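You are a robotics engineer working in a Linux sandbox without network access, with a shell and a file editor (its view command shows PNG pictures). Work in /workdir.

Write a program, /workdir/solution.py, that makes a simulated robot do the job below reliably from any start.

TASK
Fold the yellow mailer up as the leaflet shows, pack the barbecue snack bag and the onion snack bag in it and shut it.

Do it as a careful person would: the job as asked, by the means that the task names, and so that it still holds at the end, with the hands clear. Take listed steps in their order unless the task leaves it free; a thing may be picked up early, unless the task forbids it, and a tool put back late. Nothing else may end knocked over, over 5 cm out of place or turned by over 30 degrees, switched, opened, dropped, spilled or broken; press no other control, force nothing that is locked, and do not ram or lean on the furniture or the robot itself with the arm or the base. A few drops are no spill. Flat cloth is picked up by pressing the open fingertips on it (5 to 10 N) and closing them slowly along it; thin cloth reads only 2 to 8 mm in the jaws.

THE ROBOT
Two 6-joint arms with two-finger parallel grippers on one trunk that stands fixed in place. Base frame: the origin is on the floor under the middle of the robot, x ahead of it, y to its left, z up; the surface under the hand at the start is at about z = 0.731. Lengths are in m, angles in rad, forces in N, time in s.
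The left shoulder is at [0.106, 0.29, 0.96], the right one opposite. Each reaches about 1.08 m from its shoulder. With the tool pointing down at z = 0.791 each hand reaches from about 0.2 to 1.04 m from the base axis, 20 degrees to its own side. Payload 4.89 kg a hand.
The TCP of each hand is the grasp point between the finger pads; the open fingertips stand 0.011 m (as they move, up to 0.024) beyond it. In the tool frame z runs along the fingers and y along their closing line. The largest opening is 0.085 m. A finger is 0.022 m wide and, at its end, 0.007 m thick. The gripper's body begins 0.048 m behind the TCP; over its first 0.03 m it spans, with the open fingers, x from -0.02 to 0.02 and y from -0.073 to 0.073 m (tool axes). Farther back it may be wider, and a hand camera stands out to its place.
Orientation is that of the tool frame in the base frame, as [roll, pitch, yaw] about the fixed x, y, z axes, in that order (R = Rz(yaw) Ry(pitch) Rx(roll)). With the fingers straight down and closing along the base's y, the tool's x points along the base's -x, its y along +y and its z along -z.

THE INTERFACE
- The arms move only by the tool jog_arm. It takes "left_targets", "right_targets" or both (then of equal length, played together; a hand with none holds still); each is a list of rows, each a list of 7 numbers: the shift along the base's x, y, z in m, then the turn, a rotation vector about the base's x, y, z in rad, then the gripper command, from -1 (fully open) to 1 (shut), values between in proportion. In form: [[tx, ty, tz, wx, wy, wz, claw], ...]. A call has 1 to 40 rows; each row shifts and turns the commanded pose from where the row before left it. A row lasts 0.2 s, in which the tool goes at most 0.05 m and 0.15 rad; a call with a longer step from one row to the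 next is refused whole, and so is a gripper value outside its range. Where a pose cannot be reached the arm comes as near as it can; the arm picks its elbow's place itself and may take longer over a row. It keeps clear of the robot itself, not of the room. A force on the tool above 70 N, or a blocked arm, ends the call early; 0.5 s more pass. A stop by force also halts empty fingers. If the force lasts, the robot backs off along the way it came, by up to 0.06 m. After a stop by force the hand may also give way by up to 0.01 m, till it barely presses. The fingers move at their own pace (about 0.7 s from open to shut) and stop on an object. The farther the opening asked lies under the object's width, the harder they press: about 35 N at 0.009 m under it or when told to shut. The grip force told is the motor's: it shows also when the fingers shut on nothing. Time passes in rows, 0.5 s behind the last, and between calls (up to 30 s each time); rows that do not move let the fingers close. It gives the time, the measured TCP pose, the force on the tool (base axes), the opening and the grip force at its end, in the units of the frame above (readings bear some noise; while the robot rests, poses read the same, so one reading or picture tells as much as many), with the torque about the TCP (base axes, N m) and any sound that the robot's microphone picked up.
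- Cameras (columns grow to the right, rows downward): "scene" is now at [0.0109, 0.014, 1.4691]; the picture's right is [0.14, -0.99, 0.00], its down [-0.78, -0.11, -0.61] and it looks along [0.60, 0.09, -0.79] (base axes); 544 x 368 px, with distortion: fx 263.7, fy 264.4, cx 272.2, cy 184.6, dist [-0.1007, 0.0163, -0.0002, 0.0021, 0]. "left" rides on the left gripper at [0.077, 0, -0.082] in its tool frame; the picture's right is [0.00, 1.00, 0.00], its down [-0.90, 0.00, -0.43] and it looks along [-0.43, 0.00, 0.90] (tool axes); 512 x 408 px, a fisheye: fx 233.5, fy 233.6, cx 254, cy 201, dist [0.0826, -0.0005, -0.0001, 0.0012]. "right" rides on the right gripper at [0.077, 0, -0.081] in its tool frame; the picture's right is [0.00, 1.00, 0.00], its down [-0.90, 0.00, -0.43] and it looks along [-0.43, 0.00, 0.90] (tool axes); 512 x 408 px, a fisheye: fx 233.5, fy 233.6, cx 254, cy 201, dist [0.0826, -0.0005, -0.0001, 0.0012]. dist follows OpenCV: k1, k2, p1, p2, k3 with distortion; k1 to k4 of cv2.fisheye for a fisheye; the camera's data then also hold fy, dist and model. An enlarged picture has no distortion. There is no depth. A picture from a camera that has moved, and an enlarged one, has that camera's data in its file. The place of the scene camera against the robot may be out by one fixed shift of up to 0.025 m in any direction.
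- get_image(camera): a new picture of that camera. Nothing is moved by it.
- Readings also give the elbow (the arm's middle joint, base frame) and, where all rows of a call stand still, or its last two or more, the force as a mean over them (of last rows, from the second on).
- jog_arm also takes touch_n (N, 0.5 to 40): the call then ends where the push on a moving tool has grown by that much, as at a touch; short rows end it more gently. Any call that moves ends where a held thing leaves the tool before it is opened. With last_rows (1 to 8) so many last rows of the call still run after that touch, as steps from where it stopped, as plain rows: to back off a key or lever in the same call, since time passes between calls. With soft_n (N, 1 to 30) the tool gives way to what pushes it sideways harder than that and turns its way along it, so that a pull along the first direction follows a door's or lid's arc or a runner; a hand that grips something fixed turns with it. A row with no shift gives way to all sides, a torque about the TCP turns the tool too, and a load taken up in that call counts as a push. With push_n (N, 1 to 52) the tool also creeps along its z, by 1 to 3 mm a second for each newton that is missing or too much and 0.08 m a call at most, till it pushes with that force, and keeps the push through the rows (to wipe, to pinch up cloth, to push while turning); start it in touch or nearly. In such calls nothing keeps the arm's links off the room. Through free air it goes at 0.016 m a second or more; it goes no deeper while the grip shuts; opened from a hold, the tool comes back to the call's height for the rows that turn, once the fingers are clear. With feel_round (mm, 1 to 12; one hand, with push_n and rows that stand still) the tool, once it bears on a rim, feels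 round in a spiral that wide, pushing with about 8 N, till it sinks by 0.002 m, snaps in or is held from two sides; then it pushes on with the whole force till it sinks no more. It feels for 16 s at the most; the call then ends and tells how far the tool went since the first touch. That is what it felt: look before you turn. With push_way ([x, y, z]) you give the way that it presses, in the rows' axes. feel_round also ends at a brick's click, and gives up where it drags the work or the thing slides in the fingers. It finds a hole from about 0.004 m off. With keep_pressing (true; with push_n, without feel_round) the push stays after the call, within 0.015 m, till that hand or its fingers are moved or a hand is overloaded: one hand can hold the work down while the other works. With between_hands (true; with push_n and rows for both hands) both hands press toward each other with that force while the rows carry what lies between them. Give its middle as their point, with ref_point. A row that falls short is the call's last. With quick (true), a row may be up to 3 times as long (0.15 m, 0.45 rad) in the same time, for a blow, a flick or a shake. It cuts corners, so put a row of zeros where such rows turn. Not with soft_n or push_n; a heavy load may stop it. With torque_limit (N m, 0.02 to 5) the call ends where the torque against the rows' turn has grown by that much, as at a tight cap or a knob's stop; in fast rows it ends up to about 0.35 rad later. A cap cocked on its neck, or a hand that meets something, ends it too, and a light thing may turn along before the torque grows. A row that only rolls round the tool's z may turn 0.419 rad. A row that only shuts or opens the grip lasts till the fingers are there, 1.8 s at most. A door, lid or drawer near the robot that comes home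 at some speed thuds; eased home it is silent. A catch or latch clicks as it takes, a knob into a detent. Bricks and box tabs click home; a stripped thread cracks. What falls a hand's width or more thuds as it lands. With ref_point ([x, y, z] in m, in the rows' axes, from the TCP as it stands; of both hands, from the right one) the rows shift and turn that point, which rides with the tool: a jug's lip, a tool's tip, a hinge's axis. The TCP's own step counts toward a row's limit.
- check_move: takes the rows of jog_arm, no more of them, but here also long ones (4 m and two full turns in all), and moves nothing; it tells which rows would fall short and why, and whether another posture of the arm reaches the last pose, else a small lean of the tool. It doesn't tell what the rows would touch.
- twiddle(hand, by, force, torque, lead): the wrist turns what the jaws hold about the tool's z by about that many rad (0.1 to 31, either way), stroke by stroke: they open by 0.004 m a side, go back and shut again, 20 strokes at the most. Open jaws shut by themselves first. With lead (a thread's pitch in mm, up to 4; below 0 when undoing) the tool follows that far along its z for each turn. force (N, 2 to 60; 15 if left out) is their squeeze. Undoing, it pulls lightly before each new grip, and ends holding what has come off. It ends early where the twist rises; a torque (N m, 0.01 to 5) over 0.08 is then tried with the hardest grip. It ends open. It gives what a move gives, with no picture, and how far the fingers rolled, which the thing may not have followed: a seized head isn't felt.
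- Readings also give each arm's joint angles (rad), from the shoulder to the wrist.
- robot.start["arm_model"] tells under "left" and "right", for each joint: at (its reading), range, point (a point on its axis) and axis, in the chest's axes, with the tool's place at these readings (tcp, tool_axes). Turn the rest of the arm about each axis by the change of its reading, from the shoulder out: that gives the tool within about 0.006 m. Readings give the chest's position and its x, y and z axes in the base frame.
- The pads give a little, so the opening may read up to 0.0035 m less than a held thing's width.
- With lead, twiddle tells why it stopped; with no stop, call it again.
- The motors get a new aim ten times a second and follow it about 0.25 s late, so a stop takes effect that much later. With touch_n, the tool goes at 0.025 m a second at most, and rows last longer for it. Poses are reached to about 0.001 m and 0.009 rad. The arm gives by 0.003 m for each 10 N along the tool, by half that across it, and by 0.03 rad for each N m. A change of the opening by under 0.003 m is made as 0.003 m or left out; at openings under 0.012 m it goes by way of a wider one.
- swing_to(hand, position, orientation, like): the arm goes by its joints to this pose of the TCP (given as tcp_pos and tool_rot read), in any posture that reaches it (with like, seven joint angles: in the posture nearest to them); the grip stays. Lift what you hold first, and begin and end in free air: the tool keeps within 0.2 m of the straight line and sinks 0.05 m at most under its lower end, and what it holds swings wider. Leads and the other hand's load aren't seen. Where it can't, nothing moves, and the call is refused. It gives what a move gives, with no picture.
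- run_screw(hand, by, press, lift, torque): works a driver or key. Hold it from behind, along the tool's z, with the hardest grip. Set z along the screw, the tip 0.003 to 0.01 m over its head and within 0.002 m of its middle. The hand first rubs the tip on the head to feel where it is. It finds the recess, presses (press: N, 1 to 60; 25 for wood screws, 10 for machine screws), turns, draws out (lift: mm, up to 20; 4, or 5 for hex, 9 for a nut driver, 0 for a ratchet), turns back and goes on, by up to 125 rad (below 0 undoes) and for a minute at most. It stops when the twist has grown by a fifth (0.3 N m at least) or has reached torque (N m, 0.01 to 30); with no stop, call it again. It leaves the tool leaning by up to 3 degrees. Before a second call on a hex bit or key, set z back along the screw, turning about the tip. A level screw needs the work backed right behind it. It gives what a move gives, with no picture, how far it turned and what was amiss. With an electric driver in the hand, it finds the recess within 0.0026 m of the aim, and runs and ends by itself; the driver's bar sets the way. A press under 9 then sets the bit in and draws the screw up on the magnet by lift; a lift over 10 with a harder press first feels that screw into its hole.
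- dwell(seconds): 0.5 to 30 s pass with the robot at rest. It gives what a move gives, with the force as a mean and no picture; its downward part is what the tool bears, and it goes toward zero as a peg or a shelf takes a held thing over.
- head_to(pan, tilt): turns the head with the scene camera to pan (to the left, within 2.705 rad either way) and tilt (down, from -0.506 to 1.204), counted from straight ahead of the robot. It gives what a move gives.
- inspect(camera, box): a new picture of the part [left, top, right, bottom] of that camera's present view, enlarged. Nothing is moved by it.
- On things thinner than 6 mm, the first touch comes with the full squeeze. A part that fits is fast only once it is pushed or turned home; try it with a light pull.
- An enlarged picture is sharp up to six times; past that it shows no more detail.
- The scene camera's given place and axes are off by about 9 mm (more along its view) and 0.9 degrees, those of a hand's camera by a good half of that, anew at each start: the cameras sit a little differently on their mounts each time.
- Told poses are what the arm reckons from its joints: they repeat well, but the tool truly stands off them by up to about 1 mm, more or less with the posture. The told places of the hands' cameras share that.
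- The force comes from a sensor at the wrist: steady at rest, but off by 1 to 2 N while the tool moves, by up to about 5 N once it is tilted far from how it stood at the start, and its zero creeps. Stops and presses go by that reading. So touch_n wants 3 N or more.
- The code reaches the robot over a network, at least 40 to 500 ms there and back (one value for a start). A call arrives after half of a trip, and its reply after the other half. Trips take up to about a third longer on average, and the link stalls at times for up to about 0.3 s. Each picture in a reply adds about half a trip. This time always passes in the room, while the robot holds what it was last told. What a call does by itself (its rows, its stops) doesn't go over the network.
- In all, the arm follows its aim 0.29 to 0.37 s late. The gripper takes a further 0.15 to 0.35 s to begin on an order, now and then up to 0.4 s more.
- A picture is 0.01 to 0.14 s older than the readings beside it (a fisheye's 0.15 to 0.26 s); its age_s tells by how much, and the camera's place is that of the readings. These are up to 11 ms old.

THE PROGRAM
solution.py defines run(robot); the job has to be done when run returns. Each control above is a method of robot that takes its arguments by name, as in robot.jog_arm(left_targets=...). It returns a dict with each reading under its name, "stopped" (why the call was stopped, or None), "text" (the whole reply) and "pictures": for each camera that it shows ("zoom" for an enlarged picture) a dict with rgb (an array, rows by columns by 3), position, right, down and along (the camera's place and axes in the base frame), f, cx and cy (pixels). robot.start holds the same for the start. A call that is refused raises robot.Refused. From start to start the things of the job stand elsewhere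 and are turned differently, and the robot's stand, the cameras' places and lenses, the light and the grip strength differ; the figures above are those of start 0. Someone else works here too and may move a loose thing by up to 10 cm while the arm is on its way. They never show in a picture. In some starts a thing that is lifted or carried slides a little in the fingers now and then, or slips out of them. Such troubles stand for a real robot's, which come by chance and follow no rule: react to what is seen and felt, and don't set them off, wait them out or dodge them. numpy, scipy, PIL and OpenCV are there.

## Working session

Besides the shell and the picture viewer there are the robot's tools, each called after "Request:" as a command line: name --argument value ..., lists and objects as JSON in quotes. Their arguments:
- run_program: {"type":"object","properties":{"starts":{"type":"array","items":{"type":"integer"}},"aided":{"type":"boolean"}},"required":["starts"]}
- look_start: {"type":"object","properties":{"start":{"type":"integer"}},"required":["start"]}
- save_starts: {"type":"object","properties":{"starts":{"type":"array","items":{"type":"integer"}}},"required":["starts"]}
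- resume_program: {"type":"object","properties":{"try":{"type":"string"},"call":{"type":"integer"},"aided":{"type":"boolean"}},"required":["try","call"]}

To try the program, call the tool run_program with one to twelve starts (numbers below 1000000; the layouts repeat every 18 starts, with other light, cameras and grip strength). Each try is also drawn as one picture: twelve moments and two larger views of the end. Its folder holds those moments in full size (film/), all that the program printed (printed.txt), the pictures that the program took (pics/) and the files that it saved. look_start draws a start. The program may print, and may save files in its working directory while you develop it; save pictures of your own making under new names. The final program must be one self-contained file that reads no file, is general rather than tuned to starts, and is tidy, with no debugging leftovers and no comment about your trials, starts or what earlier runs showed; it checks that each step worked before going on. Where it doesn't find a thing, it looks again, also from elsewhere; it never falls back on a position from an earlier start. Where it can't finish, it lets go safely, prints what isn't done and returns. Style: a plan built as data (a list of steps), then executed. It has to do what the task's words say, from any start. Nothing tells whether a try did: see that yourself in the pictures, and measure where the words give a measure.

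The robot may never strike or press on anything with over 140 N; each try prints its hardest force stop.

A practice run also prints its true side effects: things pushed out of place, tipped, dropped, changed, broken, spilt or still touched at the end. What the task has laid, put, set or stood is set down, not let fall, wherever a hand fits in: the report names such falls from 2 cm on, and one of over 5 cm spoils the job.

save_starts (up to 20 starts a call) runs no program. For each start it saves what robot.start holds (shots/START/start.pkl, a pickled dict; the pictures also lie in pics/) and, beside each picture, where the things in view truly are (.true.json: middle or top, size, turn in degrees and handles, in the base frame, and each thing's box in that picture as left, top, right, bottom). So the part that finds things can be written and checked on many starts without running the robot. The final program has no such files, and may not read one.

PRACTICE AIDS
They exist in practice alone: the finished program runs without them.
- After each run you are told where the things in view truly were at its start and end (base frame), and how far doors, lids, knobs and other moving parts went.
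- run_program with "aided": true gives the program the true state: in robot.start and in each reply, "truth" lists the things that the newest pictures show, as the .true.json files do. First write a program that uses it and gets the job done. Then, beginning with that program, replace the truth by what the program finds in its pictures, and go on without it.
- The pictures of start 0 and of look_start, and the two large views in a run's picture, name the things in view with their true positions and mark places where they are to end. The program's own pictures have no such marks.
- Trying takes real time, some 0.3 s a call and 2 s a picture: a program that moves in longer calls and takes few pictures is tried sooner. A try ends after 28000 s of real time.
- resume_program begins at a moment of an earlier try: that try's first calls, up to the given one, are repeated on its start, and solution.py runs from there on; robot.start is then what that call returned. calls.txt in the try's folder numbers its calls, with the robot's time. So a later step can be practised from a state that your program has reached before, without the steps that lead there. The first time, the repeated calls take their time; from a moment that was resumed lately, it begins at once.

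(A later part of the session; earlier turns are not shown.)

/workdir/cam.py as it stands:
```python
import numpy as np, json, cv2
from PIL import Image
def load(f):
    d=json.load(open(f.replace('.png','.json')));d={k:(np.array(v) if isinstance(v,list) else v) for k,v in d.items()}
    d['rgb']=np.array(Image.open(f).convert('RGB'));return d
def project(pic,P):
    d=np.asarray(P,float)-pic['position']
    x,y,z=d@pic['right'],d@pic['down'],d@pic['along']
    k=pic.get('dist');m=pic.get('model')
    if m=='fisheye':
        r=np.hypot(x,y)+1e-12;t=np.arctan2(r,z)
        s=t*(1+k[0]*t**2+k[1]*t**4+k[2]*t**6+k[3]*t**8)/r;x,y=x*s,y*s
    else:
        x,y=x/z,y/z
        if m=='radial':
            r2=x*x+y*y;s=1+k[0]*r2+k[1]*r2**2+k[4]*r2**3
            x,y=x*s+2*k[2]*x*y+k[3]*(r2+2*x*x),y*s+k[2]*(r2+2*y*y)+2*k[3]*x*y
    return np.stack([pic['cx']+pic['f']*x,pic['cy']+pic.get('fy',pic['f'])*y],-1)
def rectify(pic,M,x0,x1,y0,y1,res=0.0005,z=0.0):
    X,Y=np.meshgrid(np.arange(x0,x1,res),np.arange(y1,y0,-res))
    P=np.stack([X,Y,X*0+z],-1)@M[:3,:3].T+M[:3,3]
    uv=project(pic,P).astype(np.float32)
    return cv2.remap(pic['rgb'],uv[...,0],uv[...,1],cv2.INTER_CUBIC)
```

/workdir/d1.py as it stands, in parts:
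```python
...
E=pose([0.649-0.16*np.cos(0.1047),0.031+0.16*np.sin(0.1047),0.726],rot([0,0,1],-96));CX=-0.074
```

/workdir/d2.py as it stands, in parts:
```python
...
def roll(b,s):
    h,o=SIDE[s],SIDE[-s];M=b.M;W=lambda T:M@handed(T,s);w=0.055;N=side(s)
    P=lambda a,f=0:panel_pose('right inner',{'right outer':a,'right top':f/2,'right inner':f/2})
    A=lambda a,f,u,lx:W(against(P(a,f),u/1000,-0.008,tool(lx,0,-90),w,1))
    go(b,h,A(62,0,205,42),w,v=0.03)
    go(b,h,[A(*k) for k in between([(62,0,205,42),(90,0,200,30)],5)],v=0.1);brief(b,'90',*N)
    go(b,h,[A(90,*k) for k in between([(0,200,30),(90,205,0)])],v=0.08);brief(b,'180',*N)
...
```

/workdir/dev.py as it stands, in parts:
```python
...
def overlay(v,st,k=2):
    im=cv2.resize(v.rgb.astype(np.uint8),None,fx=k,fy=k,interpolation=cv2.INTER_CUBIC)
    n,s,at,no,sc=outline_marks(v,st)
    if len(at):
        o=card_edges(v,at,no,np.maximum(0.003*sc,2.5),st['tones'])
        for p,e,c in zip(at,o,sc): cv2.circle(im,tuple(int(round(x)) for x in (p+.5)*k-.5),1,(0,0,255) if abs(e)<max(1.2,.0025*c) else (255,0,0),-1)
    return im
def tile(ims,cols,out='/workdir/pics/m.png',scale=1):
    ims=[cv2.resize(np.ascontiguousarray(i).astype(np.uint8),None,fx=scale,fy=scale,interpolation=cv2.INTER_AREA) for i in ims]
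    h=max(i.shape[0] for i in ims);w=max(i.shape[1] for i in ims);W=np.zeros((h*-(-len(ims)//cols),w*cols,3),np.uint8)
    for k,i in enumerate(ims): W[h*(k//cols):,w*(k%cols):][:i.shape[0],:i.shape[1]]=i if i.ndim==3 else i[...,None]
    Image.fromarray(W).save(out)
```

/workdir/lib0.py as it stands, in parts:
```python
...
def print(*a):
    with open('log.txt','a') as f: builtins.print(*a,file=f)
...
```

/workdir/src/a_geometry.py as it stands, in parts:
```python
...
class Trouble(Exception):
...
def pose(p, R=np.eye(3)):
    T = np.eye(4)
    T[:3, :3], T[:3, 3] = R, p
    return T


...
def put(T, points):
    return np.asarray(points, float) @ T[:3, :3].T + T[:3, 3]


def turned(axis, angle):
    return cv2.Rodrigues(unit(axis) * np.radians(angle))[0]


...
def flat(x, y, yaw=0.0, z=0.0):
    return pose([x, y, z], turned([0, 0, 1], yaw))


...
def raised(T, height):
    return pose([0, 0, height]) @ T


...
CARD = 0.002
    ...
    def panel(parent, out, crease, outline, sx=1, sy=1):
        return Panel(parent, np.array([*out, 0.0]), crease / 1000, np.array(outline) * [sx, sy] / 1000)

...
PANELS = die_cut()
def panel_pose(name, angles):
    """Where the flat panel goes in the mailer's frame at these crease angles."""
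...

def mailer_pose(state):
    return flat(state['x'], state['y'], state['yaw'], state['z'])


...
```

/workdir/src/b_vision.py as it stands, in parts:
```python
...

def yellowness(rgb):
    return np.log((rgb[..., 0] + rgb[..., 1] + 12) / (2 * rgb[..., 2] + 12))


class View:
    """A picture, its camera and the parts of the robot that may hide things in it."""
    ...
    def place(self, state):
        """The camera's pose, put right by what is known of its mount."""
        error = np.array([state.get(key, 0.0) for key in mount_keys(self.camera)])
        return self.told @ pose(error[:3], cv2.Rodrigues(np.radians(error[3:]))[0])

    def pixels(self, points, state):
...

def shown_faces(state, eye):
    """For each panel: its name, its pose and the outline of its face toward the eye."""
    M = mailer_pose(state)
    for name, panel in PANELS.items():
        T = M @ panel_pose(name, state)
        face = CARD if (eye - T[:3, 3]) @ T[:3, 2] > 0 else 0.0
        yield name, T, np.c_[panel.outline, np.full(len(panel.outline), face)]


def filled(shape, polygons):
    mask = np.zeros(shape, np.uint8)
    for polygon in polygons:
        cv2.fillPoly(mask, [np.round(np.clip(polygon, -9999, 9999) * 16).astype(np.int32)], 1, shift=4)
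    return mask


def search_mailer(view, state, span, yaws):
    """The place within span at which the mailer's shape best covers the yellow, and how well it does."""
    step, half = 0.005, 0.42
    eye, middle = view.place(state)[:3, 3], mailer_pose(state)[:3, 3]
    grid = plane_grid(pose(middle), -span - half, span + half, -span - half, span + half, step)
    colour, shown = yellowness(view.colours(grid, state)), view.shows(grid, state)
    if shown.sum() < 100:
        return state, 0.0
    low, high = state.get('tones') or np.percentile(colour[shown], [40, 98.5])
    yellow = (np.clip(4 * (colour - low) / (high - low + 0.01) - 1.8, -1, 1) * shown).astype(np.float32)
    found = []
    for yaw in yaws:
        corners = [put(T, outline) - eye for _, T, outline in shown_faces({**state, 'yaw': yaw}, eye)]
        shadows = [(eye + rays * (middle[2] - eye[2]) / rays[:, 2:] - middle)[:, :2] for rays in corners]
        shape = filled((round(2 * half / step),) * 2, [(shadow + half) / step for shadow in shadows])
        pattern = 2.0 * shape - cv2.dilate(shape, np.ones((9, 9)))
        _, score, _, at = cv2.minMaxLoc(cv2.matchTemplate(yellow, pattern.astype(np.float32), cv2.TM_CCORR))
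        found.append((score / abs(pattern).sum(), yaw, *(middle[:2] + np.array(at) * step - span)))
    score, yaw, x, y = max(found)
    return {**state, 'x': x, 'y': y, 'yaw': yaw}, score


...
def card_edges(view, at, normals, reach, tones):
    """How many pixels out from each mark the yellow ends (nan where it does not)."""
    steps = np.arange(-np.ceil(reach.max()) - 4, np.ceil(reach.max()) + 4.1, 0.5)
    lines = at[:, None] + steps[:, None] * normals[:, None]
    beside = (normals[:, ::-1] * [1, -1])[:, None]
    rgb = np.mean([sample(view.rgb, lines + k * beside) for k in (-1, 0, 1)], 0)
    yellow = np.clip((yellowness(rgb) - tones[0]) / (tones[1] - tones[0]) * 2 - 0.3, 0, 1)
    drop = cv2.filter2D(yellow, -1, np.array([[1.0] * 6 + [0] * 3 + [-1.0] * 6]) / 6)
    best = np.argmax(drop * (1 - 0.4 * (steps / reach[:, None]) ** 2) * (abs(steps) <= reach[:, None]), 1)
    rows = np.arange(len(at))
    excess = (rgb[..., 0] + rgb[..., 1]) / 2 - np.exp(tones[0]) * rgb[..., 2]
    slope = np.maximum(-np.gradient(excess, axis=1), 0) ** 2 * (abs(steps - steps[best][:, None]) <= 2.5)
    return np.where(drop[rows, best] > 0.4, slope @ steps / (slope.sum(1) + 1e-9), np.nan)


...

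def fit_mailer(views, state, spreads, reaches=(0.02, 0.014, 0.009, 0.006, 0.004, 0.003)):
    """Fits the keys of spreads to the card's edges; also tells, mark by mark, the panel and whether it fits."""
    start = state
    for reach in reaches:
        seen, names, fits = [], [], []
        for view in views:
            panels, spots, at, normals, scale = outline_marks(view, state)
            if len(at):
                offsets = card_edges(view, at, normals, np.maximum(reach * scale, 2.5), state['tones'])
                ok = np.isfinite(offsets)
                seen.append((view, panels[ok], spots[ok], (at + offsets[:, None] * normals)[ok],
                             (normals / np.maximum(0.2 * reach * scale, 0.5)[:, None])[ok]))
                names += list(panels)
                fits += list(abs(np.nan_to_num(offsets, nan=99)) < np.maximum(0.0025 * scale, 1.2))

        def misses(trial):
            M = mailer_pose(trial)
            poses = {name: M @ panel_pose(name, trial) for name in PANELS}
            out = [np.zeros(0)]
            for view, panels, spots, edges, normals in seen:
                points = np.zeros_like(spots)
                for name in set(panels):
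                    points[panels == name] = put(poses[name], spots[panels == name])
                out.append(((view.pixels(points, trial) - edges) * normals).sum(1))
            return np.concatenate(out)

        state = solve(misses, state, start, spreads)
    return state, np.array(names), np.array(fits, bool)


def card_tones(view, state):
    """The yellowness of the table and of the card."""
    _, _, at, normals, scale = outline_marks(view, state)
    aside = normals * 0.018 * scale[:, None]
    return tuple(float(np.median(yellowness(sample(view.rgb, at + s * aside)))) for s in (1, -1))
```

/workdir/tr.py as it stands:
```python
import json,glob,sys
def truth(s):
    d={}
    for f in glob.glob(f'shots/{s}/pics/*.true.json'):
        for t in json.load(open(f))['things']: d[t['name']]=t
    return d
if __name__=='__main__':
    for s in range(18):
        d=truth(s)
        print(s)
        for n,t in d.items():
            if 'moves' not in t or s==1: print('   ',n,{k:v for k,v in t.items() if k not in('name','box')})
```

View /workdir/pics/m.png

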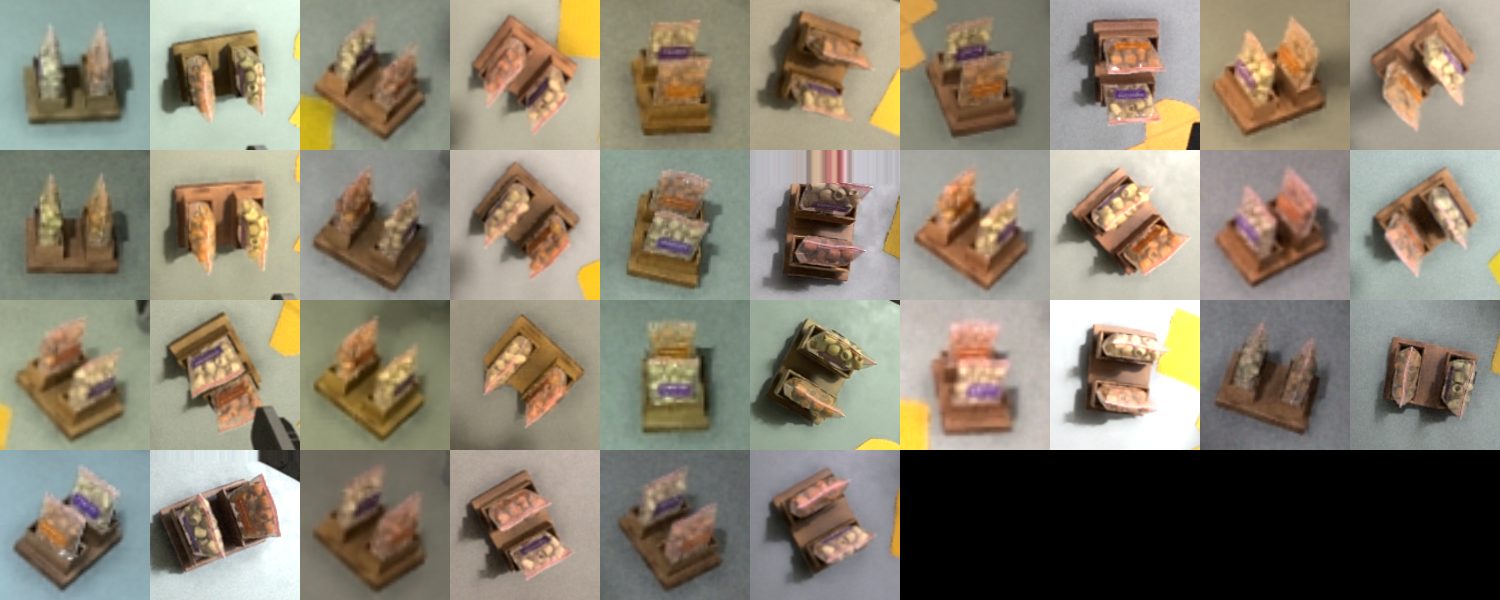

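```bash
cd /workdir && python3 - <<'EOF'
s=open('src/a_geometry.py').read()
s=s.replace('''def mailer_pose(state):
    return flat(state['x'], state['y'], state['yaw'], state['z'])
''','''def place_of(state):
    """A thing's pose. Its state is a dict: its shape, x, y, z, yaw and whatever else the shape takes."""
    return flat(state['x'], state['y'], state['yaw'], state['z'])


def mailer_shape(state):
    """A shape gives, for each flat part, its pose, its outline and its thickness."""
    M = place_of(state)
    return {name: (M @ panel_pose(name, state), panel.outline, CARD) for name, panel in PANELS.items()}


# ---------------------------------------------------------------- the bags and their holder

BAG = (0.064, 0.026, 0.098)
PLATE = (0.09, 0.124, 0.018)
POCKET = (0.075, 0.037, 0.048)
POCKET_Y = 0.033


def rectangle(width, height):
    return np.array([(-1, -1), (1, -1), (1, 1), (-1, 1)]) * [width / 2, height / 2]


def block(name, T, size):
    """The top and the sides of a block that stands at T."""
    faces = {name: (T @ pose([0, 0, size[2]]), rectangle(*size[:2]), 0)}
    for i in range(4):
        side = flat(0, 0, 90 * i) @ pose([0, size[1 - i % 2] / 2, size[2] / 2], turned([1, 0, 0], 90))
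        faces[f'{name} {i}'] = (T @ side, rectangle(size[i % 2], size[2]), 0)
    return faces


def pillow(name, T):
    """Slices through a bag whose middle is at T and whose faces look along z."""
    return {f'{name} {level}': (T @ pose([0, 0, level * BAG[1] / 2]), rectangle(BAG[0], BAG[2]) * (1 - 0.55 * level ** 2), 0)
            for level in (-0.9, -0.6, -0.3, 0, 0.3, 0.6, 0.9)}


def holder_shape(state):
    H = place_of(state)
    faces = block('plate', H, PLATE)
    for s in (-1, 1):
        faces.update(block(f'pocket {s}', H @ flat(0, s * POCKET_Y), POCKET))
    for s in state['filled']:
        faces.update(pillow(f'bag {s}', H @ pose([0, s * POCKET_Y, PLATE[2] + BAG[2] / 2], turned([1, 0, 0], 90))))
    return faces


def lying_bag_shape(state):
    return pillow('bag', raised(place_of(state), BAG[1] / 2))
''')
open('src/a_geometry.py','w').write(s)
s=open('src/b_vision.py').read()
s=s.replace('''def yellowness(rgb):
    return np.log((rgb[..., 0] + rgb[..., 1] + 12) / (2 * rgb[..., 2] + 12))''','''def warmth(rgb):
    """Red over blue: low on the grey table, in light or shade, and high on card, wood and snacks."""
    return np.log((rgb[..., 0] + 6) / (rgb[..., 2] + 6))''').replace('yellowness','warmth')
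a=s.index('def shown_faces');b=s.index('def filled')
s=s[:a]+'''def shown_faces(state, eye):
    """For each part of a thing: its name, its pose and the outline of its face toward the eye."""
    for name, (T, outline, thickness) in state['shape'](state).items():
        face = thickness if (eye - T[:3, 3]) @ T[:3, 2] > 0 else 0.0
        yield name, T, np.c_[outline, np.full(len(outline), face)]


'''+s[b:]
s=s.replace('''            M = mailer_pose(trial)
            poses = {name: M @ panel_pose(name, trial) for name in PANELS}
''','''            shape = trial['shape'](trial)
''').replace('put(poses[name],','put(shape[name][0],').replace('mailer_pose','place_of')
s=s.replace('search_mailer(view, state, span, yaws)','search(view, state, span, yaws, half=0.42)').replace('step, half = 0.005, 0.42','step = 0.005').replace('fit_mailer','fit').replace('card_tones','tones_at').replace('card_edges','warm_edges')
s=s.replace("(rgb[..., 0] + rgb[..., 1]) / 2 - np.exp","rgb[..., 0] - np.exp")
open('src/b_vision.py','w').write(s)
s=open('dev.py').read().replace('card_edges','warm_edges')+'''
from cam import load
res=pickle.load(open('/workdir/calib.pkl','rb'));Es={s:E@flat(0,0.014) for s,E in pickle.load(open('/workdir/tables.pkl','rb')).items()}
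def wire(v,st,k=2):
    im=cv2.resize(v.rgb.astype(np.uint8),None,fx=k,fy=k,interpolation=cv2.INTER_CUBIC)
    for n,T,o in shown_faces(st,v.place(st)[:3,3]):
        ring=np.vstack([np.linspace(a,b,4,endpoint=False) for a,b in zip(o,np.roll(o,-1,0))])
        cv2.polylines(im,[((v.pixels(put(T,ring),st)+.5)*k-.5).round().astype(np.int32)],True,(0,0,255),1)
    return im
'''
open('dev.py','w').write(s)
EOF
cat > v3.py <<'EOF'
exec(open('dev.py').read())
V=[View('right',load(f'runs/035_start13/pics/{n}_zoom.png'),[]) for n in(184,186)]
ims=[]
for v in V:
    st=dict(shape=holder_shape,filled=(-1,1),x=0.617,y=-0.261,yaw=71,z=0.726);st['tones']=tones_at(v,st)
    st,n,f=fit([v],st,dict(x=.02,y=.02,z=.005,yaw=5),(.01,.007,.005,.003));print(st,f.mean());ims.append(wire(v,st))
tile(ims,2,scale=0.7)
EOF
python3 v3.py
```

```text
{'shape': <function holder_shape at 0x7f9f08b2c220>, 'filled': (-1, 1), 'x': np.float64(0.6135334499745707), 'y': np.float64(-0.2626845248190203), 'yaw': np.float64(72.04191336654499), 'z': np.float64(0.7143344910257999), 'tones': (0.06866968423128128, 0.574403703212738)} 0.7142857142857143
{'shape': <function holder_shape at 0x7f9f08b2c220>, 'filled': (-1, 1), 'x': np.float64(0.6154044143181147), 'y': np.float64(-0.2566286745910225), 'yaw': np.float64(71.66651016612406), 'z': np.float64(0.7152431767556922), 'tones': (0.07215513288974762, 0.5251268744468689)} 0.7357723577235772
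```

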